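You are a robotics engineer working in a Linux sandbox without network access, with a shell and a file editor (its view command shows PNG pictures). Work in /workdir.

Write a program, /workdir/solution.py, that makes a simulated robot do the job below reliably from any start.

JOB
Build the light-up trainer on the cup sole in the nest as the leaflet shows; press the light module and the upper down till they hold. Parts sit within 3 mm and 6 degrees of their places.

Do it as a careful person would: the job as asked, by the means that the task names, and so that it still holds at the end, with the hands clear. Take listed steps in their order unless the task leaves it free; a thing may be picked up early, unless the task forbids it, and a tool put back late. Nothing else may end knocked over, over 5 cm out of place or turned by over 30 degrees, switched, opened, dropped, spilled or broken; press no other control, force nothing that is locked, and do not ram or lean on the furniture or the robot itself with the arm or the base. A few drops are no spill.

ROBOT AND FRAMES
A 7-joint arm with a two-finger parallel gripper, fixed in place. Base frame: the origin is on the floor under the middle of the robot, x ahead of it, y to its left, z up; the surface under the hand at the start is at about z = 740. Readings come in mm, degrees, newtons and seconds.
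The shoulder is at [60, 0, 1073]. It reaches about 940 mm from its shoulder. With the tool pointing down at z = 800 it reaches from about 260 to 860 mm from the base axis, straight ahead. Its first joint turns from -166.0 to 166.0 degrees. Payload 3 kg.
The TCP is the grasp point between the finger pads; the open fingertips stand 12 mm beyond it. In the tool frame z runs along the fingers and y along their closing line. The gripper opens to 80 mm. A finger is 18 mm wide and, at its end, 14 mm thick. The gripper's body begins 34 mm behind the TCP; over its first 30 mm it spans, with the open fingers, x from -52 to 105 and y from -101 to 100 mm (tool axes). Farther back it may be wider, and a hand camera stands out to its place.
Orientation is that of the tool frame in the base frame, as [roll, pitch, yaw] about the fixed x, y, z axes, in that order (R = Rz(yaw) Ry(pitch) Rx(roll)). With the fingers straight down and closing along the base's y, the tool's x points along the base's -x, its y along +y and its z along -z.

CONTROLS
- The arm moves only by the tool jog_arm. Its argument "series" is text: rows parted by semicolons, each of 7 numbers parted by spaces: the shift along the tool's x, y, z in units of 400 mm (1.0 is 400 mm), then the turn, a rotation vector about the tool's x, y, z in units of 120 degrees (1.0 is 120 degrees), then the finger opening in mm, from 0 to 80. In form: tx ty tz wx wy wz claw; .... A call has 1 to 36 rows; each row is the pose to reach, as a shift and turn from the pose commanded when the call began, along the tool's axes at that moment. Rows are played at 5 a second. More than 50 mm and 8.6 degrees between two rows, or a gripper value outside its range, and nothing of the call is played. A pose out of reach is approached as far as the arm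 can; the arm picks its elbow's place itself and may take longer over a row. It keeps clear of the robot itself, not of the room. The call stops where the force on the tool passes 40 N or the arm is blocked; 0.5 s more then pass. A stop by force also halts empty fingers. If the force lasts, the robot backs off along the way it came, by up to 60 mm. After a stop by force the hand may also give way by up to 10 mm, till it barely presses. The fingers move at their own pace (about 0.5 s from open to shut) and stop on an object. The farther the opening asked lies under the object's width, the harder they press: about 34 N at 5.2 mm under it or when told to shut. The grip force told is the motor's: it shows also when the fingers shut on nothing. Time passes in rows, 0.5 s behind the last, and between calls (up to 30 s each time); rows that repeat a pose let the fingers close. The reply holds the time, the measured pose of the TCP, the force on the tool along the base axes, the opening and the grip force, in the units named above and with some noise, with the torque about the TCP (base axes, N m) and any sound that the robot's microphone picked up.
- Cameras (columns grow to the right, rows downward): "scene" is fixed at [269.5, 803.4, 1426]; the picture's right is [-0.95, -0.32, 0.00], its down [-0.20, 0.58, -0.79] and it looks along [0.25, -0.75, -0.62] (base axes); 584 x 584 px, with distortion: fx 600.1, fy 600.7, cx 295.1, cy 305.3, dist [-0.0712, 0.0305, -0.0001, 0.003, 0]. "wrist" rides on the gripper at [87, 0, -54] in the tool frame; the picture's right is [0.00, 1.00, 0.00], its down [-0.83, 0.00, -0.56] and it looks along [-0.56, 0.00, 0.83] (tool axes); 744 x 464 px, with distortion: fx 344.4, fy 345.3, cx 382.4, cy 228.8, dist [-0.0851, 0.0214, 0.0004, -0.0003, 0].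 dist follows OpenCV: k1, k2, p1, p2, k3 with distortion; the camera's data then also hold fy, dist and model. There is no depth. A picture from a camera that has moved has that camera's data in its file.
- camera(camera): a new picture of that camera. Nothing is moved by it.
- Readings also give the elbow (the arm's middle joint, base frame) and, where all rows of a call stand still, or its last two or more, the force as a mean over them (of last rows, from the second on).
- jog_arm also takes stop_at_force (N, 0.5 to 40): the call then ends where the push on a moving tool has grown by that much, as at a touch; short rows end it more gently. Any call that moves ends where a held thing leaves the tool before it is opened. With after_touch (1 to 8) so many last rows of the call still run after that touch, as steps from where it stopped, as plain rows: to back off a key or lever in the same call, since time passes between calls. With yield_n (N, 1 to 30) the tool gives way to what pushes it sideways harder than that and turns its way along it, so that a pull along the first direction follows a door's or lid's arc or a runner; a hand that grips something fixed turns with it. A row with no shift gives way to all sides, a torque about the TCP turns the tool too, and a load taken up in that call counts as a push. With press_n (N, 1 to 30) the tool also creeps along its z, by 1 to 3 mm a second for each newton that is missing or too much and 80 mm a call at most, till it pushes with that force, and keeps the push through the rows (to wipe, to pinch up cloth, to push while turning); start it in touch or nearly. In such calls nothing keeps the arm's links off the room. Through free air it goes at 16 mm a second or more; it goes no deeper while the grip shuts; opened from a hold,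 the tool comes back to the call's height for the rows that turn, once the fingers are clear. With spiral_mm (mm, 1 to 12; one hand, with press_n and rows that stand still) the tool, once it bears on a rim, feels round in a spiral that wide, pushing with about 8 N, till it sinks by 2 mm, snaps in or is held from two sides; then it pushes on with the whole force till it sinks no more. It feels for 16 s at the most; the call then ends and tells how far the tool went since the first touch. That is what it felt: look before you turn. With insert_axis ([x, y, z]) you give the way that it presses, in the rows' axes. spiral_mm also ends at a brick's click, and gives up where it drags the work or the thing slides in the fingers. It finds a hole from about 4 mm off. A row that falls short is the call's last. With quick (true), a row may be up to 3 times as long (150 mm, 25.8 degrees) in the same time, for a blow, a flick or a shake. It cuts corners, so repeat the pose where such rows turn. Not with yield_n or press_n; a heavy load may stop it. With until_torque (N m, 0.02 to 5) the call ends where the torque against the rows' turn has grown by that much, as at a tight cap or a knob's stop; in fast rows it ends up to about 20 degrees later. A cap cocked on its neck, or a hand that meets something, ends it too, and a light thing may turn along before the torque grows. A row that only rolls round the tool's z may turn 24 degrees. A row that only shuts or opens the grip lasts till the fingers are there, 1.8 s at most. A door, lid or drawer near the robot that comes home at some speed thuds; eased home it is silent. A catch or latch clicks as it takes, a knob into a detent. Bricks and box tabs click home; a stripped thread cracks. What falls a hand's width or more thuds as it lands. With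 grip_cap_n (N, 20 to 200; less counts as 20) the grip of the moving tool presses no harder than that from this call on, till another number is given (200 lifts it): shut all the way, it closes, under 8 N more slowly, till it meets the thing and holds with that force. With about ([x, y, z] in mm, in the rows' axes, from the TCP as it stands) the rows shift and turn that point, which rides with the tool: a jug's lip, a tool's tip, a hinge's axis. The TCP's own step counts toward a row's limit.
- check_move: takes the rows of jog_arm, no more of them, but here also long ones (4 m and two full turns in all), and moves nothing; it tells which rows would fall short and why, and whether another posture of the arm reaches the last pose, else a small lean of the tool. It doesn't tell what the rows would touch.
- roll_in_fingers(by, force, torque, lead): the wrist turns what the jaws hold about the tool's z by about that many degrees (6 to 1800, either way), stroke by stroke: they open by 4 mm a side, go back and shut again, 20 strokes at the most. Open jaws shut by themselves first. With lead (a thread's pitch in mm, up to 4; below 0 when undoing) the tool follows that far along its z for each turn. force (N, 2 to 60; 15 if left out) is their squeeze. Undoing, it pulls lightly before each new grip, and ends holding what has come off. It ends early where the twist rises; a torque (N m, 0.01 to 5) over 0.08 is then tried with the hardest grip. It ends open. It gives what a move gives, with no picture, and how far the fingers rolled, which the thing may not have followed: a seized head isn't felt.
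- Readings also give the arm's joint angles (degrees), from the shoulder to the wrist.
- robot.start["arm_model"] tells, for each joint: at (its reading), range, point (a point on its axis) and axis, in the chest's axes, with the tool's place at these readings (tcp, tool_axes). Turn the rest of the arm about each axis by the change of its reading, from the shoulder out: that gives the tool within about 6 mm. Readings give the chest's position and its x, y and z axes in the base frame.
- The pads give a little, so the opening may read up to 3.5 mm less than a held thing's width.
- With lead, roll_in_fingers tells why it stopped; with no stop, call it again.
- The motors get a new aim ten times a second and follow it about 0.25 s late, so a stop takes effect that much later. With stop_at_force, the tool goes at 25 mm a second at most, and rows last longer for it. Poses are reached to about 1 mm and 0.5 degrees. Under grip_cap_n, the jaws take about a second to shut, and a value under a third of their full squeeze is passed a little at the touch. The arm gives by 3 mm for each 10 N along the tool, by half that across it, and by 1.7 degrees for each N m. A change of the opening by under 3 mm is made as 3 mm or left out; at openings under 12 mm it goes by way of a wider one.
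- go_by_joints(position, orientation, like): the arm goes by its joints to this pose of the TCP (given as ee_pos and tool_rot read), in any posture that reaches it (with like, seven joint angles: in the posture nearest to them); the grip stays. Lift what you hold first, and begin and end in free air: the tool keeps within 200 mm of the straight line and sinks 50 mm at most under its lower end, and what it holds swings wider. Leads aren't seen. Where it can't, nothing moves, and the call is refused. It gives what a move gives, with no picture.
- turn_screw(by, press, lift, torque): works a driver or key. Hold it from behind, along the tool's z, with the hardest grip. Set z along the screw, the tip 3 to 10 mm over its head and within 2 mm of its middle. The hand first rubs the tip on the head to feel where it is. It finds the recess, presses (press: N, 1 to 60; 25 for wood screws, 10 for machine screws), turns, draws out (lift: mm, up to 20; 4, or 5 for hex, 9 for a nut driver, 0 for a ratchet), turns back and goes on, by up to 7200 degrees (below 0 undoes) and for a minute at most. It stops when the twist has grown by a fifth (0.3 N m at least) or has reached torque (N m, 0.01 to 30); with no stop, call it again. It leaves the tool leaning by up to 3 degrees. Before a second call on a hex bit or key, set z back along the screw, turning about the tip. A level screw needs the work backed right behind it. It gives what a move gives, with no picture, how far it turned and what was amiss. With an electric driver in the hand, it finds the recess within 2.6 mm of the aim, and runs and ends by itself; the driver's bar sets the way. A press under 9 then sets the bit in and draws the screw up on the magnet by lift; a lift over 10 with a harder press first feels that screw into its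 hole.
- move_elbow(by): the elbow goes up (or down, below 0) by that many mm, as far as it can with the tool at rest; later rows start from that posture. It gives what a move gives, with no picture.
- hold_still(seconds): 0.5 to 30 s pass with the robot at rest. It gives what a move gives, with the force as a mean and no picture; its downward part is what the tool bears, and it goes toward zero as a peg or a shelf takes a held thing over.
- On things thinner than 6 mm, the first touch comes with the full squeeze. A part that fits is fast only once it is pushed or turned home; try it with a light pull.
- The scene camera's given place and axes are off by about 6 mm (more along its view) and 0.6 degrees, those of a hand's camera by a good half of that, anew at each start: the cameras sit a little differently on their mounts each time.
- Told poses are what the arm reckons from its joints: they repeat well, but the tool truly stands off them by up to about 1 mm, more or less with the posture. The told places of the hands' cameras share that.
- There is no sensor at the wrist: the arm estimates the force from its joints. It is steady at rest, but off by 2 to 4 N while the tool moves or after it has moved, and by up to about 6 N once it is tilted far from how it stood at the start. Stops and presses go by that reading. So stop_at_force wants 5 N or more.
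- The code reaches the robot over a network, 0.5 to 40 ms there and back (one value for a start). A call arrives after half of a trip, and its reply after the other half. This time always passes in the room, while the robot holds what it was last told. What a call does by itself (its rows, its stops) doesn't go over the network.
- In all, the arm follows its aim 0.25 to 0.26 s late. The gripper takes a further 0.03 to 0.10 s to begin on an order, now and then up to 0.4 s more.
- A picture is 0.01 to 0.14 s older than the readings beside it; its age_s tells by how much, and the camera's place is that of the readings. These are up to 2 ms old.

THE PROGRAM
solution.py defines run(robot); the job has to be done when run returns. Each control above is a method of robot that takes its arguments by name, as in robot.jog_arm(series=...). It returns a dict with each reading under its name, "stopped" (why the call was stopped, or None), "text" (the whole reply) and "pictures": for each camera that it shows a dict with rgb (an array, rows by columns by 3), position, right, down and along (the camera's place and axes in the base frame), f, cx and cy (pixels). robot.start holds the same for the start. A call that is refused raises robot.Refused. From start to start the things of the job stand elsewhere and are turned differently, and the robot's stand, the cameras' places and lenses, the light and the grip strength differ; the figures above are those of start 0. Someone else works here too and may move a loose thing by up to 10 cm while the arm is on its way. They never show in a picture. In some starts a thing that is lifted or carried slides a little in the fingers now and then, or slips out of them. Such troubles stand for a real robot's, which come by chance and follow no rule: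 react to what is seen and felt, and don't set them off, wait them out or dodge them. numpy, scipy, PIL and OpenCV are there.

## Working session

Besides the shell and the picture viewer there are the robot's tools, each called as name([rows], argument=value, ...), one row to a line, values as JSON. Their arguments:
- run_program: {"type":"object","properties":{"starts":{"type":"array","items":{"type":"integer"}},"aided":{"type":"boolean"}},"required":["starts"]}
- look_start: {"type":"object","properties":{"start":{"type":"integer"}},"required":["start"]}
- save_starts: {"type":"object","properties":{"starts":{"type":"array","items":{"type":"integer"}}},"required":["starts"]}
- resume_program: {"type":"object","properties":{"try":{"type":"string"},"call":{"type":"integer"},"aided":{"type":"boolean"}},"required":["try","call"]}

Start 0 reads:
clock: 0.0
ee_pos: [346.4, -339.9, 1021.0]
tool_rot: [180.0, 0.0, 180.0]
ft_force: [0.0, 0.0, 0.0]
torque: [0.0, 0.0, 0.0]
width: 80.0
gripper_force: 0.0
joint angles: [-47.8, -14.1, -2.1, 142.1, -0.6, 52.0, -49.4]
elbow: [60.0, -4.0, 1399.9]
chest position: [-0.1, 0.2, 1072.9]
chest axes: [[1.0, 0.0, 0.0], [0.0, 1.0, 0.0], [0.0, 0.0, 1.0]]
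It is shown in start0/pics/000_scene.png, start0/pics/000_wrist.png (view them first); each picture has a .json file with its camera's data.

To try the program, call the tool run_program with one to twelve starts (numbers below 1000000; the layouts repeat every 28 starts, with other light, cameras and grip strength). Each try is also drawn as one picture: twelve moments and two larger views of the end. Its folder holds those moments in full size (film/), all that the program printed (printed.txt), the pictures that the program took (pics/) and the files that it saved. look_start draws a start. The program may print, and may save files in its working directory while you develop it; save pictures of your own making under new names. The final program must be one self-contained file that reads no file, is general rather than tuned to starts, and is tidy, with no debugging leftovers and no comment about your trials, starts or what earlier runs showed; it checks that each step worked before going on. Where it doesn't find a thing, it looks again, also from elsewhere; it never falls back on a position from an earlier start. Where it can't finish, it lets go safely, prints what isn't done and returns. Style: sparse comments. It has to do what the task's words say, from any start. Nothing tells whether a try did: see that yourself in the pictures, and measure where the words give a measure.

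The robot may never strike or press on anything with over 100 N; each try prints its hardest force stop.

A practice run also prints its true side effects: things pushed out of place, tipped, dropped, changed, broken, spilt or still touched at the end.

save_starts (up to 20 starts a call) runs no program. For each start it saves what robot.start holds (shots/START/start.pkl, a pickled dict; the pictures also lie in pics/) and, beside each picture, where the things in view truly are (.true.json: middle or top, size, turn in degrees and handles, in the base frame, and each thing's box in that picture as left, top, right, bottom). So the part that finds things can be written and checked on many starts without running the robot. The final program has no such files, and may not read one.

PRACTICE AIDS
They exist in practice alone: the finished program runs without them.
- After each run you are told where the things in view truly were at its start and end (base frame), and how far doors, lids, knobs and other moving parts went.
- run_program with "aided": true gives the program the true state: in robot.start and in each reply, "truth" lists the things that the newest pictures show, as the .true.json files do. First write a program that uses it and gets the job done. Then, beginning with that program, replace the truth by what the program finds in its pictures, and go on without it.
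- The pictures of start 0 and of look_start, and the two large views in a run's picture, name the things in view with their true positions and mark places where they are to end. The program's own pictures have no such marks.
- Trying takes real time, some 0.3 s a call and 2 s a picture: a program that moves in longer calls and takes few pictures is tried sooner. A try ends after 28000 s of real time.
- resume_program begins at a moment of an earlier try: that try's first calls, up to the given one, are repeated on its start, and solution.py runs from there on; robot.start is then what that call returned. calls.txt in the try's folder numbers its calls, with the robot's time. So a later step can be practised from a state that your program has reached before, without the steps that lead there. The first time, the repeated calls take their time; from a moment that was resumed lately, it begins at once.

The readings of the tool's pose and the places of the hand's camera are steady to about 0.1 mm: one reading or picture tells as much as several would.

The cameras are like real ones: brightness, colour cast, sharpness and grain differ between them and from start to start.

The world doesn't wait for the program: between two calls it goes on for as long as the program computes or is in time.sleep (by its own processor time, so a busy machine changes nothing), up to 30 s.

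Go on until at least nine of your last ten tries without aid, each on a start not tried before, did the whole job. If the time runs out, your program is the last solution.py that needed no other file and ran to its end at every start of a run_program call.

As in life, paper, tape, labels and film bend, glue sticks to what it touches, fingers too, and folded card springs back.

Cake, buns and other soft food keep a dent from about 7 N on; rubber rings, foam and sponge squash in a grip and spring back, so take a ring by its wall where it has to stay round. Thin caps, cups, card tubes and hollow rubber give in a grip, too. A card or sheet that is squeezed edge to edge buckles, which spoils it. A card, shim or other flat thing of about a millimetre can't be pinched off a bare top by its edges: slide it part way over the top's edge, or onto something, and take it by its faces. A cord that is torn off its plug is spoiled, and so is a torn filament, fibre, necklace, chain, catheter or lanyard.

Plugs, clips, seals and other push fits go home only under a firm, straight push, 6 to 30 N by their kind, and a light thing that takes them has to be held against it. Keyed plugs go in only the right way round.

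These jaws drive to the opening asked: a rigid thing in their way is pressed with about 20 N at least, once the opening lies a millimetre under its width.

```bash
cd /workdir; ls -laR . | head -50; cat start0/pics/*.json
```

```text
.:
total 16
drwxr-xr-x  4 agent agent 4096 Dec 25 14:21 .
drwxr-xr-x 22 root  root  4096 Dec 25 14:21 ..
drwxr-xr-x  2 agent agent 4096 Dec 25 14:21 pics
drwxr-xr-x  3 agent agent 4096 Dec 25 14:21 start0

./pics:
total 8
drwxr-xr-x 2 agent agent 4096 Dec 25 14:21 .
drwxr-xr-x 4 agent agent 4096 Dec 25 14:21 ..

./start0:
total 12
drwxr-xr-x 3 agent agent 4096 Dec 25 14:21 .
drwxr-xr-x 4 agent agent 4096 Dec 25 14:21 ..
drwxr-xr-x 2 agent agent 4096 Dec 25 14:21 pics

./start0/pics:
total 916
drwxr-xr-x 2 agent agent   4096 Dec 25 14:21 .
drwxr-xr-x 3 agent agent   4096 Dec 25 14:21 ..
-rw-r--r-- 1 agent agent    274 Jan  1  1970 000_scene.json
-rw-r--r-- 1 agent agent 429098 Jan  1  1970 000_scene.png
-rw-r--r-- 1 agent agent    272 Jan  1  1970 000_wrist.json
-rw-r--r-- 1 agent agent 490637 Jan  1  1970 000_wrist.png
{"position": [269.5, 803.4, 1426.0], "right": [-0.9482, -0.3177, 0.0], "down": [-0.1959, 0.5847, -0.7872], "along": [0.2501, -0.7464, -0.6167], "f": 600.1, "cx": 295.1, "cy": 305.3, "fy": 600.7, "dist": [-0.0712, 0.0305, -0.0001, 0.003, 0], "model": "radial", "age_s": 0.03}{"position": [259.4, -339.7, 1075.1], "right": [-0.0002, 1.0, 0.0008], "down": [0.8272, -0.0002, 0.562], "along": [0.562, 0.0008, -0.8272], "f": 344.4, "cx": 382.4, "cy": 228.8, "fy": 345.3, "dist": [-0.0851, 0.0214, 0.0004, -0.0003, 0], "model": "radial", "age_s": 0.037}
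```

View /workdir/start0/pics/000_scene.png

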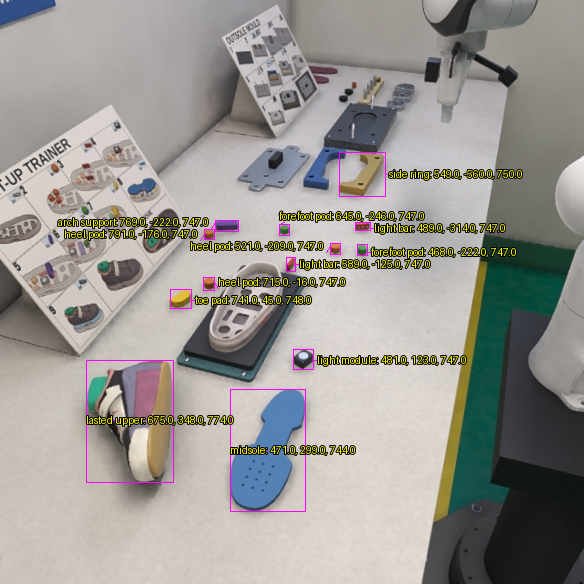

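View /workdir/start0/pics/000_wrist.png

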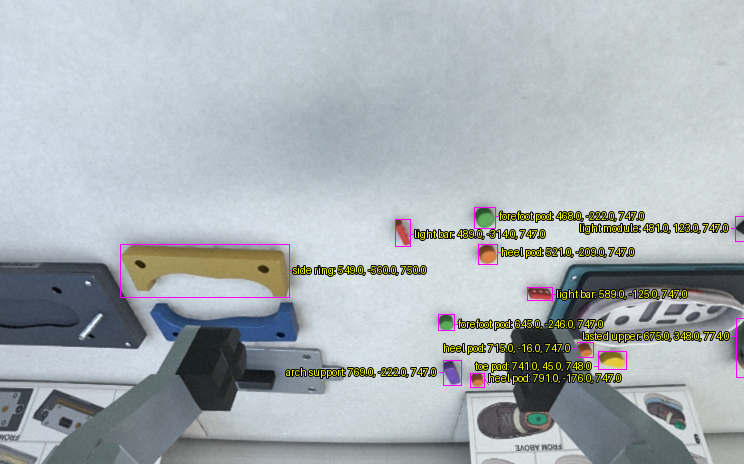

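save_starts(starts=[0,1,2,3,4,5,6,7,8,9,10,11,12,13,14,15,16,17,18,19])

```text
shots/0: start.pkl, pics/000_scene.true.json, pics/000_wrist.true.json
shots/1: start.pkl, pics/000_scene.true.json, pics/000_wrist.true.json
shots/2: start.pkl, pics/000_scene.true.json, pics/000_wrist.true.json
shots/3: start.pkl, pics/000_scene.true.json, pics/000_wrist.true.json
shots/4: start.pkl, pics/000_scene.true.json, pics/000_wrist.true.json
shots/5: start.pkl, pics/000_scene.true.json, pics/000_wrist.true.json
shots/6: start.pkl, pics/000_scene.true.json, pics/000_wrist.true.json
shots/7: start.pkl, pics/000_scene.true.json, pics/000_wrist.true.json
shots/8: start.pkl, pics/000_scene.true.json, pics/000_wrist.true.json
shots/9: start.pkl, pics/000_scene.true.json, pics/000_wrist.true.json
shots/10: start.pkl, pics/000_scene.true.json, pics/000_wrist.true.json
shots/11: start.pkl, pics/000_scene.true.json, pics/000_wrist.true.json
shots/12: start.pkl, pics/000_scene.true.json, pics/000_wrist.true.json
shots/13: start.pkl, pics/000_scene.true.json, pics/000_wrist.true.json
shots/14: start.pkl, pics/000_scene.true.json, pics/000_wrist.true.json
shots/15: start.pkl, pics/000_scene.true.json, pics/000_wrist.true.json
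shots/16: start.pkl, pics/000_scene.true.json, pics/000_wrist.true.json
shots/17: start.pkl, pics/000_scene.true.json, pics/000_wrist.true.json
shots/18: start.pkl, pics/000_scene.true.json, pics/000_wrist.true.json
shots/19: start.pkl, pics/000_scene.true.json, pics/000_wrist.true.json
```

save_starts(starts=[20,21,22,23,24,25,26,27])

```text
shots/20: start.pkl, pics/000_scene.true.json, pics/000_wrist.true.json
shots/21: start.pkl, pics/000_scene.true.json, pics/000_wrist.true.json
shots/22: start.pkl, pics/000_scene.true.json, pics/000_wrist.true.json
shots/23: start.pkl, pics/000_scene.true.json, pics/000_wrist.true.json
shots/24: start.pkl, pics/000_scene.true.json, pics/000_wrist.true.json
shots/25: start.pkl, pics/000_scene.true.json, pics/000_wrist.true.json
shots/26: start.pkl, pics/000_scene.true.json, pics/000_wrist.true.json
shots/27: start.pkl, pics/000_scene.true.json, pics/000_wrist.true.json
```

look_start(start=1)

```text
clock: 0.0
ee_pos: [209.8, 339.7, 1080.5]
tool_rot: [180.0, 0.0, -179.9]
ft_force: [0.0, 0.0, 0.0]
torque: [0.0, 0.0, 0.0]
width: 79.9
gripper_force: 0.2
joint angles: [65.3, -32.0, 0.9, 148.4, 0.5, 63.6, 65.7]
elbow: [17.9, -87.9, 1385.0]
chest position: [-0.2, 0.0, 1073.0]
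chest axes: [[1.0, 0.0, 0.0], [0.0, 1.0, 0.0], [0.0, 0.0, 1.0]]
pictures: runs/003_start1/pics/000_scene.png, runs/003_start1/pics/000_wrist.png
```

```bash
cd /workdir; cat shots/0/pics/000_scene.true.json; echo; cat shots/0/pics/000_wrist.true.json; echo; ls shots/0/pics; python3 -c "
import pickle
d=pickle.load(open('shots/0/start.pkl','rb'))
for k,v in d.items():
    if k=='pictures':
        for c,p in v.items(): print(c,{a:(b if a!='rgb' else b.shape) for a,b in p.items()})
    else: print(k,v)
"; nproc; free -g; python3 -c "import cv2,scipy,numpy,sys;print(cv2.__version__,scipy.__version__,numpy.__version__,sys.version)"; pip list 2>/dev/null
```

```text
{"time_s": 0.0, "things": [{"name": "heel pod", "centre": [715.0, -16.0, 747.0], "size": [20.0, 20.0, 15.0], "yaw": -103.0, "tilt": 0, "foot_top_z": [740.0, 755.0], "box": [203, 277, 214, 290]}, {"name": "heel pod", "centre": [791.0, -176.0, 747.0], "size": [20.0, 20.0, 15.0], "yaw": 96.0, "tilt": 0, "foot_top_z": [740.0, 755.0], "box": [204, 229, 214, 239]}, {"name": "heel pod", "centre": [521.0, -209.0, 747.0], "size": [20.0, 20.0, 15.0], "yaw": 138.0, "tilt": 0, "foot_top_z": [740.0, 755.0], "box": [330, 243, 340, 254]}, {"name": "forefoot pod", "centre": [468.0, -222.0, 747.0], "size": [20.0, 20.0, 15.0], "yaw": -56.0, "tilt": 0, "foot_top_z": [740.0, 755.0], "box": [357, 244, 367, 255]}, {"name": "forefoot pod", "centre": [645.0, -246.0, 747.0], "size": [20.0, 20.0, 15.0], "yaw": -31.0, "tilt": 0, "foot_top_z": [740.0, 755.0], "box": [279, 224, 289, 235]}, {"name": "light bar", "centre": [589.0, -125.0, 747.0], "size": [30.0, 8.0, 15.0], "yaw": 85.0, "tilt": 0, "foot_top_z": [740.0, 755.0], "box": [286, 257, 295, 271]}, {"name": "light bar", "centre": [489.0, -314.0, 747.0], "size": [30.0, 8.0, 15.0], "yaw":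 -155.0, "tilt": 0, "foot_top_z": [740.0, 755.0], "box": [355, 222, 370, 230]}, {"name": "arch support", "centre": [769.0, -222.0, 747.0], "size": [18.0, 48.0, 15.0], "yaw": -67.0, "tilt": 0, "foot_top_z": [740.0, 755.0], "box": [215, 220, 238, 231]}, {"name": "toe pad", "centre": [741.0, 45.0, 748.0], "size": [22.0, 43.0, 15.0], "yaw": 159.0, "tilt": 0, "foot_top_z": [740.0, 755.0], "box": [170, 289, 191, 308]}, {"name": "midsole", "centre": [471.0, 299.0, 744.0], "size": [215.0, 81.0, 8.0], "yaw": 91.0, "tilt": 0, "foot_top_z": [740.0, 748.0], "box": [230, 389, 305, 511]}, {"name": "light module", "centre": [481.0, 123.0, 747.0], "size": [28.0, 22.0, 15.0], "yaw": 67.0, "tilt": 0, "foot_top_z": [740.0, 755.0], "box": [293, 349, 313, 369]}, {"name": "lasted upper", "centre": [675.0, 348.0, 774.0], "size": [218.0, 83.0, 116.0], "yaw": 114.0, "tilt": 96, "foot_top_z": [718.0, 830.0], "box": [86, 360, 173, 482]}, {"name": "side ring", "centre": [549.0, -560.0, 750.0], "size": [200.0, 62.0, 20.0], "yaw": -92.0, "tilt": 0, "foot_top_z": [740.0, 760.0], "box": [339, 152, 385, 196]}]}
{"time_s": 0.0, "things": [{"name": "heel pod", "centre": [715.0, -16.0, 747.0], "size": [20.0, 20.0, 15.0], "yaw": -103.0, "tilt": 0, "foot_top_z": [740.0, 755.0], "box": [577, 342, 593, 357]}, {"name": "heel pod", "centre": [791.0, -176.0, 747.0], "size": [20.0, 20.0, 15.0], "yaw": 96.0, "tilt": 0, "foot_top_z": [740.0, 755.0], "box": [470, 373, 484, 387]}, {"name": "heel pod", "centre": [521.0, -209.0, 747.0], "size": [20.0, 20.0, 15.0], "yaw": 138.0, "tilt": 0, "foot_top_z": [740.0, 755.0], "box": [478, 244, 497, 264]}, {"name": "forefoot pod", "centre": [468.0, -222.0, 747.0], "size": [20.0, 20.0, 15.0], "yaw": -56.0, "tilt": 0, "foot_top_z": [740.0, 755.0], "box": [474, 207, 495, 228]}, {"name":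 "forefoot pod", "centre": [645.0, -246.0, 747.0], "size": [20.0, 20.0, 15.0], "yaw": -31.0, "tilt": 0, "foot_top_z": [740.0, 755.0], "box": [438, 314, 454, 330]}, {"name": "light bar", "centre": [589.0, -125.0, 747.0], "size": [30.0, 8.0, 15.0], "yaw": 85.0, "tilt": 0, "foot_top_z": [740.0, 755.0], "box": [527, 287, 552, 300]}, {"name": "light bar", "centre": [489.0, -314.0, 747.0], "size": [30.0, 8.0, 15.0], "yaw": -155.0, "tilt": 0, "foot_top_z": [740.0, 755.0], "box": [395, 219, 410, 246]}, {"name": "arch support", "centre": [769.0, -222.0, 747.0], "size": [18.0, 48.0, 15.0], "yaw": -67.0, "tilt": 0, "foot_top_z": [740.0, 755.0], "box": [443, 360, 461, 385]}, {"name": "toe pad", "centre": [741.0, 45.0, 748.0], "size": [22.0, 43.0, 15.0], "yaw": 159.0, "tilt": 0, "foot_top_z": [740.0, 755.0], "box": [598, 351, 626, 369]}, {"name": "midsole", "centre": [471.0, 299.0, 744.0], "size": [215.0, 81.0, 8.0], "yaw": 91.0, "tilt": 0, "foot_top_z": [740.0, 748.0]}, {"name": "light module", "centre": [481.0, 123.0, 747.0], "size": [28.0, 22.0, 15.0], "yaw": 67.0, "tilt": 0, "foot_top_z": [740.0, 755.0], "box": [735, 216, 769, 241]}, {"name": "lasted upper", "centre": [675.0, 348.0, 774.0], "size": [218.0, 83.0, 116.0], "yaw": 114.0, "tilt": 96, "foot_top_z": [718.0, 830.0], "box": [736, 318, 768, 377]}, {"name": "side ring", "centre": [549.0, -560.0, 750.0], "size": [200.0, 62.0, 20.0], "yaw": -92.0, "tilt": 0, "foot_top_z": [740.0, 760.0], "box": [120, 244, 289, 297]}]}
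000_scene.json
000_scene.png
000_scene.true.json
000_wrist.json
000_wrist.png
000_wrist.true.json
stopped None
text clock: 0.0
ee_pos: [346.4, -339.9, 1021.0]
tool_rot: [180.0, 0.0, 180.0]
ft_force: [0.0, 0.0, 0.0]
torque: [0.0, 0.0, 0.0]
width: 80.0
gripper_force: 0.0
joint angles: [-47.8, -14.1, -2.1, 142.1, -0.6, 52.0, -49.4]
elbow: [60.0, -4.0, 1399.9]
chest position: [-0.1, 0.2, 1072.9]
chest axes: [[1.0, 0.0, 0.0], [0.0, 1.0, 0.0], [0.0, 0.0, 1.0]]
clock 0.0
ee_pos [346.4, -339.9, 1021.0]
tool_rot [180.0, 0.0, 180.0]
ft_force [0.0, 0.0, 0.0]
torque [0.0, 0.0, 0.0]
width 80.0
gripper_force 0.0
joint angles [-47.8, -14.1, -2.1, 142.1, -0.6, 52.0, -49.4]
elbow [60.0, -4.0, 1399.9]
chest position [-0.1, 0.2, 1072.9]
chest axes [[1.0, 0.0, 0.0], [0.0, 1.0, 0.0], [0.0, 0.0, 1.0]]
scene {'position': array([ 269.5,  803.4, 1426. ]), 'right': array([-0.9482, -0.3177,  0.    ]), 'down': array([-0.1959,  0.5847, -0.7872]), 'along': array([ 0.2501, -0.7464, -0.6167]), 'f': 600.1, 'cx': 295.1, 'cy': 305.3, 'fy': 600.7, 'dist': array([-0.0712,  0.0305, -0.0001,  0.003 ,  0.    ]), 'model': 'radial', 'age_s': 0.03, 'rgb': (584, 584, 3)}
wrist {'position': array([ 259.4, -339.7, 1075.1]), 'right': array([-2.e-04,  1.e+00,  8.e-04]), 'down': array([ 8.272e-01, -2.000e-04,  5.620e-01]), 'along': array([ 5.620e-01,  8.000e-04, -8.272e-01]), 'f': 344.4, 'cx': 382.4, 'cy': 228.8, 'fy': 345.3, 'dist': array([-0.0851,  0.0214,  0.0004, -0.0003,  0.    ]), 'model': 'radial', 'age_s': 0.037, 'rgb': (464, 744, 3)}
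arm_model {'at': [-47.79, -14.09, -2.1, 142.1, -0.64, 51.98, -49.42], 'range': [[-164.0, 164.0], [-99.0, 99.0], [-164.0, 164.0], [6.0, 174.0], [-164.0, 164.0], [-33.0, 179.0], [-209.0, 119.0]], 'point': [[60.0, 0.0, 0.0], [60.0, 0.0, 0.0], [8.3, 57.0, 306.5], [59.8, -4.3, 326.6], [288.9, -273.3, 155.0], [288.9, -273.3, 155.0], [346.2, -340.1, 48.0]], 'axis': [[0.0, 0.0, 1.0], [0.7407, 0.6718, 0.0], [-0.1635, 0.1803, 0.9699], [0.764, 0.6451, 0.0089], [0.5124, -0.5984, -0.616], [0.7596, 0.6504, 0.0001], [0.0001, 0.0001, -1.0]], 'slides': [False, False, False, False, False, False, False], 'tcp': [346.2, -340.1, -52.0], 'tool_axes': [[-1.0, 0.0001, -0.0001], [0.0001, 1.0, 0.0001], [0.0001, 0.0001, -1.0]]}
2
               total        used        free      shared  buff/cache   available
Mem:               3           0           3           0           0           3
Swap:              0           0           0
4.12.0 1.16.1 2.3.5 3.13.15 (main, Aug  5 2026, 12:25:43) [GCC 15.3.0]
```

View /workdir/runs/003_start1/pics/000_scene.png

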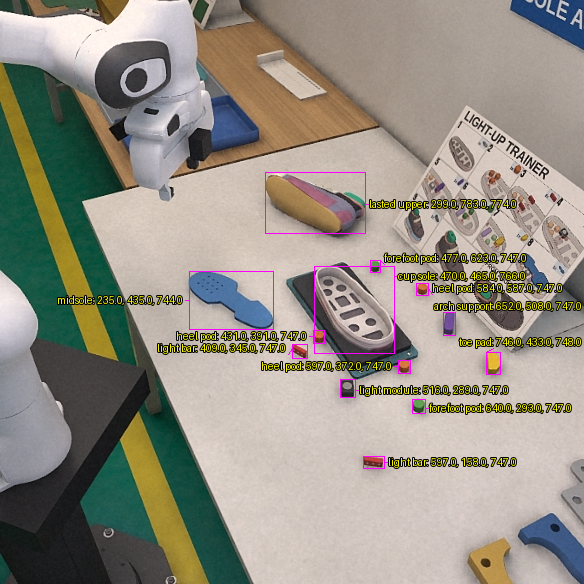

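View /workdir/runs/003_start1/pics/000_wrist.png

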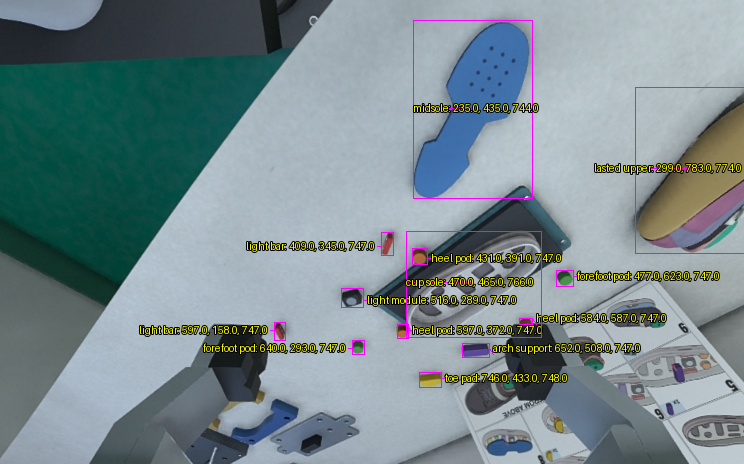

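```bash
cd /workdir; mkdir -p dev; cat > dev/mont.py <<'E'
import pickle, numpy as np, cv2, json
for cam,n,cols in (('scene',12,4),('wrist',12,3)):
  for b in range(0,28,n):
    ims=[]
    for s in range(b,min(28,b+n)):
        d=pickle.load(open(f'shots/{s}/start.pkl','rb'))
        im=d[cam]['rgb'][:,:,::-1].copy()
        cv2.putText(im,str(s),(10,30),0,1,(0,0,255),2)
        ims.append(im)
    while len(ims)%cols: ims.append(ims[0]*0)
    cv2.imwrite(f'dev/m_{cam}_{b}.png',np.vstack([np.hstack(ims[i:i+cols]) for i in range(0,len(ims),cols)]))
for s in range(28):
    d=pickle.load(open(f'shots/{s}/start.pkl','rb'))
    print(s,d['ee_pos'],d['tool_rot'],d['joint angles'],d['chest position'],d['scene']['position'],d['scene']['rgb'].shape,d['wrist']['rgb'].shape,d['wrist']['f'])
    T={}
    for c in('scene','wrist'):
        for t in json.load(open(f'shots/{s}/pics/000_{c}.true.json'))['things']:
            T[(t['name'],tuple(t['centre']))]=t
    for k,t in sorted(T.items()):
        print('    ',t['name'],t['centre'],t['size'],t['yaw'],t['tilt'],t['foot_top_z'],{a:b for a,b in t.items() if a not in('name','centre','size','yaw','tilt','foot_top_z','box')} or '')
E
python3 dev/mont.py > dev/layouts.txt; head -120 dev/layouts.txt
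```

```text
Traceback (most recent call last):
  File "/workdir/dev/mont.py", line 7, in <module>
    im=d[cam]['rgb'][:,:,::-1].copy()
       ~^^^^^
KeyError: 'scene'
```

View /workdir/dev/m_scene_0.png

```text
The path /workdir/dev/m_scene_0.png does not exist. Please provide a valid path.
```

```bash
cd /workdir; sed -i "s/d\[cam\]/d['pictures'][cam]/; s/d\['scene'\]/d['pictures']['scene']/g; s/d\['wrist'\]/d['pictures']['wrist']/g" dev/mont.py; python3 dev/mont.py > dev/layouts.txt; grep -v '^    ' dev/layouts.txt; grep -E 'cup sole' dev/layouts.txt | head -30; grep -E 'upper' dev/layouts.txt | head -30
```

```text
0 [346.4, -339.9, 1021.0] [180.0, 0.0, 180.0] [-47.8, -14.1, -2.1, 142.1, -0.6, 52.0, -49.4] [-0.1, 0.2, 1072.9] [ 269.5  803.4 1426. ] (584, 584, 3) (464, 744, 3) 344.4
1 [209.8, 339.7, 1080.5] [180.0, 0.0, -179.9] [65.3, -32.0, 0.9, 148.4, 0.5, 63.6, 65.7] [-0.2, 0.0, 1073.0] [ 690.7 -500.4 1698.6] (584, 584, 3) (464, 744, 3) 344.4
2 [372.7, 310.4, 1020.3] [-180.0, 0.0, 180.0] [44.1, -14.6, 0.7, 142.8, 0.2, 51.8, 44.6] [-0.0, -0.0, 1073.1] [ 766.8 -458.2 1891.9] (584, 584, 3) (464, 744, 3) 344.4
3 [378.9, 224.2, 1066.0] [180.0, 0.0, -180.0] [36.0, -27.5, -0.9, 147.2, -0.5, 60.4, 35.5] [0.0, 0.0, 1073.2] [ 204.9 -768.2 1838. ] (584, 584, 3) (464, 744, 3) 344.4
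4 [196.7, 347.9, 1094.8] [-180.0, 0.0, 180.0] [67.7, -32.1, 0.8, 146.4, 0.4, 65.7, 68.1] [0.0, -0.1, 1073.1] [ 492.5  285.9 1698.9] (584, 584, 3) (464, 744, 3) 344.4
5 [216.8, -376.0, 1056.6] [180.0, 0.0, 180.0] [-66.2, -23.5, -1.1, 145.3, -0.5, 58.3, -67.0] [-0.1, -0.1, 1073.0] [ 586.3  432.9 1502.9] (584, 584, 3) (464, 744, 3) 344.4
6 [233.7, 356.8, 1001.8] [180.0, 0.0, -179.9] [62.8, -20.9, 1.2, 151.7, 0.6, 49.2, 63.5] [0.2, 0.0, 1073.1] [ 492.8 -277.7 1422.7] (584, 584, 3) (464, 744, 3) 344.4
7 [344.1, 409.2, 1078.9] [-180.0, 0.0, -180.0] [55.2, -8.7, 0.0, 127.4, 0.0, 61.3, 55.2] [0.1, -0.2, 1073.2] [ 785.3 -539.2 1783.5] (584, 584, 3) (464, 744, 3) 344.4
8 [476.0, 93.7, 1021.5] [180.0, 0.0, -180.0] [12.6, -17.3, 0.1, 145.2, 0.0, 52.1, 12.7] [-0.0, 0.1, 1073.0] [ 198.8 -480.  1556.5] (584, 584, 3) (464, 744, 3) 344.4
9 [440.7, 80.2, 1036.5] [180.0, 0.0, -180.0] [10.8, -25.6, 1.1, 150.2, 0.6, 55.4, 11.4] [0.0, 0.0, 1073.0] [ 230.5 -462.2 1573.3] (584, 584, 3) (464, 744, 3) 344.4
10 [476.9, -80.5, 1094.8] [-180.0, 0.0, -179.9] [-9.5, -22.5, -1.3, 138.5, -0.6, 63.9, -10.6] [0.2, -0.0, 1072.8] [ 434.7 -572.3 1462. ] (584, 584, 3) (464, 744, 3) 344.4
11 [215.3, 422.7, 1076.5] [-180.0, 0.0, 180.0] [69.6, -16.9, 0.2, 136.2, 0.1, 60.7, 69.7] [-0.0, -0.0, 1073.0] [ 571.3 -541.9 1758. ] (584, 584, 3) (464, 744, 3) 344.4
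12 [431.1, -27.5, 1067.9] [180.0, 0.0, 179.9] [-3.2, -31.1, -1.0, 149.7, -0.6, 61.4, -3.7] [-0.0, 0.1, 1072.9] [ 734.9 -167.  1633.2] (584, 584, 3) (464, 744, 3) 344.4
13 [424.9, 267.4, 1032.6] [180.0, 0.0, -180.0] [35.6, -13.6, 0.7, 139.8, 0.2, 53.8, 36.1] [0.0, -0.2, 1072.9] [ 751.1 -614.8 1377.9] (584, 584, 3) (464, 744, 3) 344.4
14 [383.6, 407.3, 1021.2] [-179.9, 0.0, -179.9] [51.1, -1.4, 0.5, 128.0, 0.0, 53.4, 51.5] [0.1, 0.0, 1073.0] [-598.6 1006.7 1722.7] (584, 584, 3) (464, 744, 3) 344.4
15 [427.6, 76.7, 1092.1] [179.9, 0.1, 179.9] [11.0, -31.8, 0.7, 146.6, 0.4, 65.0, 11.5] [0.0, -0.3, 1072.9] [-128.1  599.2 1714.2] (584, 584, 3) (464, 744, 3) 344.4
16 [436.1, 250.6, 996.0] [-179.9, -0.1, 180.0] [33.6, -10.5, 0.1, 142.5, 0.0, 48.1, 33.7] [-0.0, -0.1, 1073.0] [-208.9  624.7 1574.7] (584, 584, 3) (464, 744, 3) 344.4
17 [215.8, 513.9, 1089.5] [180.0, 0.0, -180.0] [73.1, -2.6, 0.0, 118.9, 0.0, 63.7, 73.2] [0.2, -0.3, 1073.0] [-392.8  504.7 1513.7] (584, 584, 3) (464, 744, 3) 344.4
18 [424.3, -27.2, 1061.2] [180.0, 0.1, 180.0] [-2.9, -32.1, -1.3, 151.4, -0.8, 60.6, -3.7] [0.1, -0.0, 1073.1] [-114.1 -892.  1612.7] (584, 584, 3) (464, 744, 3) 344.4
19 [448.2, 292.1, 1036.0] [180.0, 0.0, -179.9] [36.3, -8.2, 0.6, 133.5, 0.1, 54.7, 36.8] [-0.0, 0.0, 1072.9] [ 233.9 -349.6 1650.5] (584, 584, 3) (464, 744, 3) 344.4
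20 [442.8, 102.3, 1004.0] [-180.0, 0.0, 179.9] [13.6, -21.2, 1.3, 151.7, 0.6, 49.5, 14.5] [0.0, -0.1, 1073.1] [-494.6  801.  1855.2] (584, 584, 3) (464, 744, 3) 344.4
21 [403.8, 386.9, 1005.2] [180.0, -0.2, 180.0] [48.2, -0.5, 0.1, 129.5, 0.1, 51.1, 48.3] [-0.0, 0.1, 1073.0] [-292.5  952.1 1376.4] (584, 584, 3) (464, 744, 3) 344.4
22 [500.6, 72.9, 998.4] [-180.0, 0.0, -180.0] [9.2, -11.7, 0.2, 143.3, 0.1, 48.3, 9.3] [-0.1, 0.1, 1073.1] [ -17.3 -798.  1083.4] (584, 584, 3) (464, 744, 3) 344.4
23 [34.5, 379.4, 1067.6] [-180.0, 0.0, 180.0] [67.8, -32.3, 24.2, 148.1, 14.2, 62.6, 81.9] [0.2, 0.1, 1073.2] [ 769.2 -144.2 1472.6] (584, 584, 3) (464, 744, 3) 344.4
24 [349.4, 437.7, 1060.9] [-180.0, 0.0, 180.0] [56.4, -3.3, 0.1, 124.0, 0.0, 59.2, 56.5] [-0.1, -0.1, 1073.1] [ 550.6 -401.  1412.4] (584, 584, 3) (464, 744, 3) 344.4
25 [360.8, 325.3, 1062.8] [179.9, 0.2, -180.0] [47.2, -17.5, 0.1, 138.9, -0.1, 58.4, 47.3] [0.1, 0.1, 1073.2] [ 245.4 -604.4 1917. ] (584, 584, 3) (464, 744, 3) 344.4
26 [504.7, 54.2, 1082.6] [180.0, 0.0, -180.0] [6.7, -17.7, 0.3, 136.0, 0.1, 61.7, 6.9] [-0.1, 0.2, 1073.1] [ 859.  -364.9 1165.5] (584, 584, 3) (464, 744, 3) 344.4
27 [67.4, 396.8, 1088.5] [179.9, -0.1, 180.0] [71.1, -28.6, 16.2, 143.6, 8.6, 64.2, 81.7] [-0.0, -0.0, 1072.9] [ 598.7 -590.3 1542.9] (584, 584, 3) (464, 744, 3) 344.4
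     cup sole [470.0, 465.0, 766.0] [230.0, 96.0, 36.0] -45.0 0 [748.0, 784.0] 
     cup sole [540.0, 394.0, 766.0] [230.0, 96.0, 36.0] -45.0 0 [748.0, 784.0] 
     cup sole [611.0, 47.0, 766.0] [230.0, 96.0, 36.0] -90.0 0 [748.0, 784.0] 
     cup sole [54.0, 611.0, 766.0] [230.0, 96.0, 36.0] 0.0 0 [748.0, 784.0] 
     cup sole [465.0, -399.0, 766.0] [230.0, 96.0, 36.0] -135.0 0 [748.0, 784.0] 
     cup sole [364.0, 571.0, 766.0] [230.0, 96.0, 36.0] -45.0 0 [748.0, 784.0] 
     cup sole [540.0, 394.0, 766.0] [230.0, 96.0, 36.0] -45.0 0 [748.0, 784.0] 
     cup sole [711.0, 97.0, 766.0] [230.0, 96.0, 36.0] -90.0 0 [748.0, 784.0] 
     cup sole [711.0, -3.0, 766.0] [230.0, 96.0, 36.0] -90.0 0 [748.0, 784.0] 
     cup sole [611.0, 97.0, 766.0] [230.0, 96.0, 36.0] -90.0 0 [748.0, 784.0] 
     cup sole [505.0, 429.0, 766.0] [230.0, 96.0, 36.0] -45.0 0 [748.0, 784.0] 
     cup sole [399.0, 535.0, 766.0] [230.0, 96.0, 36.0] -45.0 0 [748.0, 784.0] 
     cup sole [328.0, 606.0, 766.0] [230.0, 96.0, 36.0] -45.0 0 [748.0, 784.0] 
     cup sole [470.0, 465.0, 766.0] [230.0, 96.0, 36.0] -45.0 0 [748.0, 784.0] 
     cup sole [399.0, 606.0, 766.0] [230.0, 96.0, 36.0] -45.0 0 [748.0, 784.0] 
     cup sole [611.0, -3.0, 766.0] [230.0, 96.0, 36.0] -90.0 0 [748.0, 784.0] 
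     cup sole [611.0, 97.0, 766.0] [230.0, 96.0, 36.0] -90.0 0 [748.0, 784.0] 
     cup sole [399.0, 535.0, 766.0] [230.0, 96.0, 36.0] -45.0 0 [748.0, 784.0] 
     cup sole [611.0, 47.0, 766.0] [230.0, 96.0, 36.0] -90.0 0 [748.0, 784.0] 
     cup sole [505.0, 500.0, 766.0] [230.0, 96.0, 36.0] -45.0 0 [748.0, 784.0] 
     lasted upper [675.0, 348.0, 774.0] [218.0, 83.0, 116.0] 114.0 96 [718.0, 830.0] 
     lasted upper [299.0, 783.0, 774.0] [218.0, 83.0, 116.0] 159.0 96 [718.0, 830.0] 
     lasted upper [620.0, 528.0, 774.0] [218.0, 83.0, 116.0] 116.0 96 [718.0, 830.0] 
     lasted upper [828.0, 422.0, 774.0] [218.0, 83.0, 116.0] 149.0 96 [718.0, 830.0] 
     lasted upper [-335.0, 560.0, 774.0] [218.0, 83.0, 116.0] -151.0 96 [718.0, 830.0] 
     lasted upper [875.0, -332.0, 774.0] [218.0, 83.0, 116.0] 142.0 96 [718.0, 830.0] 
     lasted upper [332.0, 783.0, 771.0] [218.0, 83.0, 116.0] 141.0 105 [715.0, 826.0] 
     lasted upper [340.0, 733.0, 774.0] [218.0, 83.0, 116.0] -1.0 96 [718.0, 830.0] 
     lasted upper [815.0, 393.0, 774.0] [218.0, 83.0, 116.0] 72.0 96 [718.0, 830.0] 
     lasted upper [790.0, 247.0, 774.0] [218.0, 83.0, 116.0] -97.0 96 [718.0, 830.0] 
     lasted upper [716.0, 415.0, 774.0] [218.0, 83.0, 116.0] -95.0 96 [718.0, 830.0] 
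     lasted upper [413.0, 684.0, 774.0] [218.0, 83.0, 116.0] 120.0 96 [718.0, 830.0] 
     lasted upper [391.0, 809.0, 774.0] [218.0, 83.0, 116.0] 37.0 96 [718.0, 830.0] 
     lasted upper [273.0, 803.0, 774.0] [218.0, 83.0, 116.0] -30.0 96 [718.0, 830.0] 
     lasted upper [165.0, 875.0, 774.0] [218.0, 83.0, 116.0] 144.0 96 [718.0, 830.0] 
     lasted upper [321.0, 787.0, 774.0] [218.0, 83.0, 116.0] 49.0 96 [718.0, 830.0] 
     lasted upper [347.0, 837.0, 774.0] [218.0, 83.0, 116.0] -167.0 96 [718.0, 830.0] 
     lasted upper [306.0, 794.0, 774.0] [218.0, 83.0, 116.0] 6.0 96 [718.0, 830.0] 
     lasted upper [739.0, 372.0, 774.0] [218.0, 83.0, 116.0] -125.0 96 [718.0, 830.0] 
     lasted upper [787.0, 445.0, 774.0] [218.0, 83.0, 116.0] 84.0 96 [718.0, 830.0] 
     lasted upper [229.0, 827.0, 774.0] [218.0, 83.0, 116.0] -61.0 96 [718.0, 830.0] 
     lasted upper [281.0, 825.0, 774.0] [218.0, 83.0, 116.0] 149.0 96 [718.0, 830.0] 
     lasted upper [687.0, 448.0, 774.0] [218.0, 83.0, 116.0] -66.0 96 [718.0, 830.0] 
     lasted upper [349.0, 738.0, 773.0] [218.0, 83.0, 116.0] 133.0 100 [717.0, 828.0] 
     lasted upper [446.0, 764.0, 774.0] [218.0, 83.0, 116.0] 134.0 96 [718.0, 830.0] 
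     lasted upper [747.0, 396.0, 774.0] [218.0, 83.0, 116.0] -60.0 96 [718.0, 830.0] 
     lasted upper [396.0, 693.0, 774.0] [218.0, 83.0, 116.0] -48.0 96 [718.0, 830.0] 
     lasted upper [342.0, 798.0, 774.0] [218.0, 83.0, 116.0] -35.0 96 [718.0, 830.0] 
```

View /workdir/dev/m_scene_0.png

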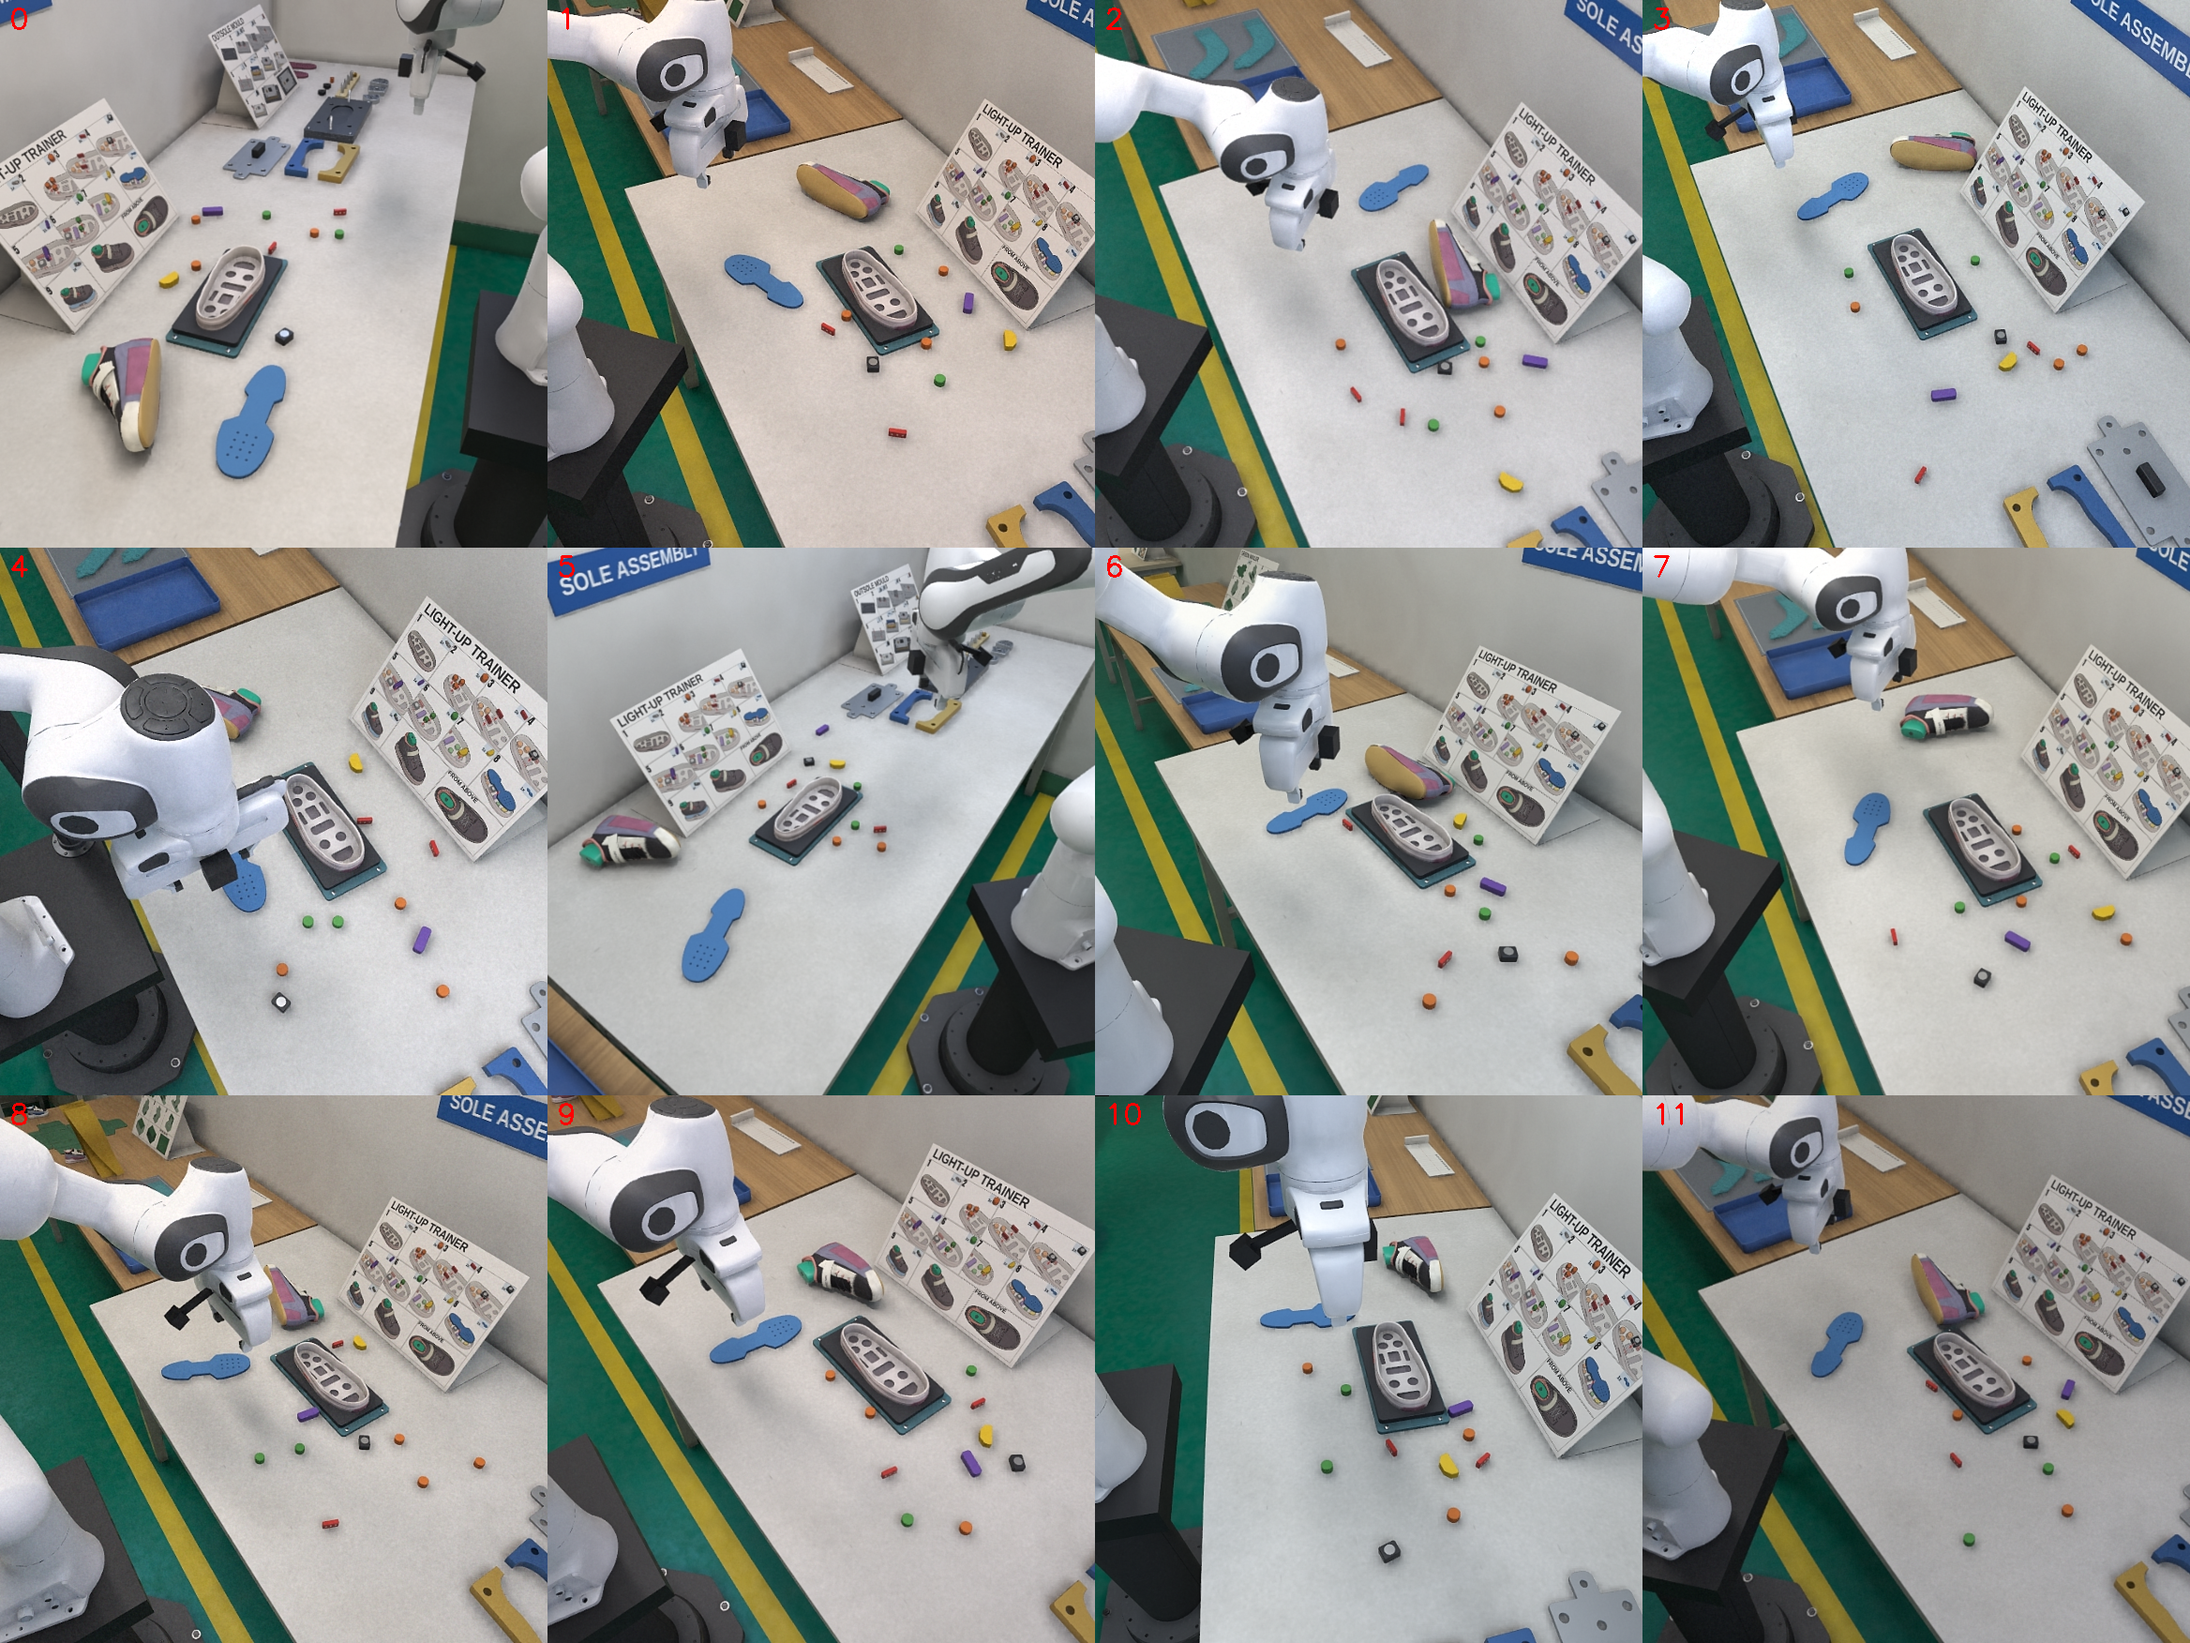

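```bash
cd /workdir; python3 -c "
import cv2,numpy as np,pickle
ims=[]
for s in range(12,28):
    d=pickle.load(open(f'shots/{s}/start.pkl','rb'))
    im=cv2.resize(d['pictures']['scene']['rgb'][:,:,::-1],(480,480),interpolation=cv2.INTER_AREA)
    cv2.putText(im,str(s),(10,30),0,1,(0,0,255),2); ims.append(im)
cv2.imwrite('dev/m2.png',np.vstack([np.hstack(ims[i:i+4]) for i in range(0,16,4)]))
"; grep -A14 -E '^(1|5) ' dev/layouts.txt
```

```text
1 [209.8, 339.7, 1080.5] [180.0, 0.0, -179.9] [65.3, -32.0, 0.9, 148.4, 0.5, 63.6, 65.7] [-0.2, 0.0, 1073.0] [ 690.7 -500.4 1698.6] (584, 584, 3) (464, 744, 3) 344.4
     arch support [652.0, 508.0, 747.0] [18.0, 48.0, 15.0] -173.0 0 [740.0, 755.0] 
     cup sole [470.0, 465.0, 766.0] [230.0, 96.0, 36.0] -45.0 0 [748.0, 784.0] 
     forefoot pod [477.0, 623.0, 747.0] [20.0, 20.0, 15.0] -59.0 0 [740.0, 755.0] 
     forefoot pod [640.0, 293.0, 747.0] [20.0, 20.0, 15.0] 76.0 0 [740.0, 755.0] 
     heel pod [431.0, 391.0, 747.0] [20.0, 20.0, 15.0] -7.0 0 [740.0, 755.0] 
     heel pod [584.0, 587.0, 747.0] [20.0, 20.0, 15.0] -174.0 0 [740.0, 755.0] 
     heel pod [597.0, 372.0, 747.0] [20.0, 20.0, 15.0] 144.0 0 [740.0, 755.0] 
     lasted upper [299.0, 783.0, 774.0] [218.0, 83.0, 116.0] 159.0 96 [718.0, 830.0] 
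     light bar [409.0, 345.0, 747.0] [30.0, 8.0, 15.0] 162.0 0 [740.0, 755.0] 
     light bar [597.0, 158.0, 747.0] [30.0, 8.0, 15.0] -170.0 0 [740.0, 755.0] 
     light module [516.0, 289.0, 747.0] [28.0, 22.0, 15.0] -69.0 0 [740.0, 755.0] 
     midsole [235.0, 435.0, 744.0] [215.0, 81.0, 8.0] 156.0 0 [740.0, 748.0] 
     toe pad [746.0, 433.0, 748.0] [22.0, 43.0, 15.0] 11.0 0 [740.0, 755.0] 
2 [372.7, 310.4, 1020.3] [-180.0, 0.0, 180.0] [44.1, -14.6, 0.7, 142.8, 0.2, 51.8, 44.6] [-0.0, -0.0, 1073.1] [ 766.8 -458.2 1891.9] (584, 584, 3) (464, 744, 3) 344.4
--
5 [216.8, -376.0, 1056.6] [180.0, 0.0, 180.0] [-66.2, -23.5, -1.1, 145.3, -0.5, 58.3, -67.0] [-0.1, -0.1, 1073.0] [ 586.3  432.9 1502.9] (584, 584, 3) (464, 744, 3) 344.4
     arch support [366.0, -766.0, 747.0] [18.0, 48.0, 15.0] 131.0 0 [740.0, 755.0] 
     cup sole [465.0, -399.0, 766.0] [230.0, 96.0, 36.0] -135.0 0 [748.0, 784.0] 
     forefoot pod [326.0, -486.0, 747.0] [20.0, 20.0, 15.0] 40.0 0 [740.0, 755.0] 
     forefoot pod [365.0, -344.0, 747.0] [20.0, 20.0, 15.0] -127.0 0 [740.0, 755.0] 
     heel pod [323.0, -265.0, 747.0] [20.0, 20.0, 15.0] 163.0 0 [740.0, 755.0] 
     heel pod [418.0, -301.0, 747.0] [20.0, 20.0, 15.0] 129.0 0 [740.0, 755.0] 
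     heel pod [573.0, -458.0, 747.0] [20.0, 20.0, 15.0] 50.0 0 [740.0, 755.0] 
     lasted upper [875.0, -332.0, 774.0] [218.0, 83.0, 116.0] 142.0 96 [718.0, 830.0] 
     light bar [312.0, -321.0, 747.0] [30.0, 8.0, 15.0] 175.0 0 [740.0, 755.0] 
     light bar [490.0, -526.0, 747.0] [30.0, 8.0, 15.0] -145.0 0 [740.0, 755.0] 
     light module [431.0, -613.0, 747.0] [28.0, 22.0, 15.0] 4.0 0 [740.0, 755.0] 
     midsole [693.0, -106.0, 744.0] [215.0, 81.0, 8.0] 63.0 0 [740.0, 748.0] 
     toe pad [358.0, -587.0, 748.0] [22.0, 43.0, 15.0] 73.0 0 [740.0, 755.0] 
6 [233.7, 356.8, 1001.8] [180.0, 0.0, -179.9] [62.8, -20.9, 1.2, 151.7, 0.6, 49.2, 63.5] [0.2, 0.0, 1073.1] [ 492.8 -277.7 1422.7] (584, 584, 3) (464, 744, 3) 344.4
```

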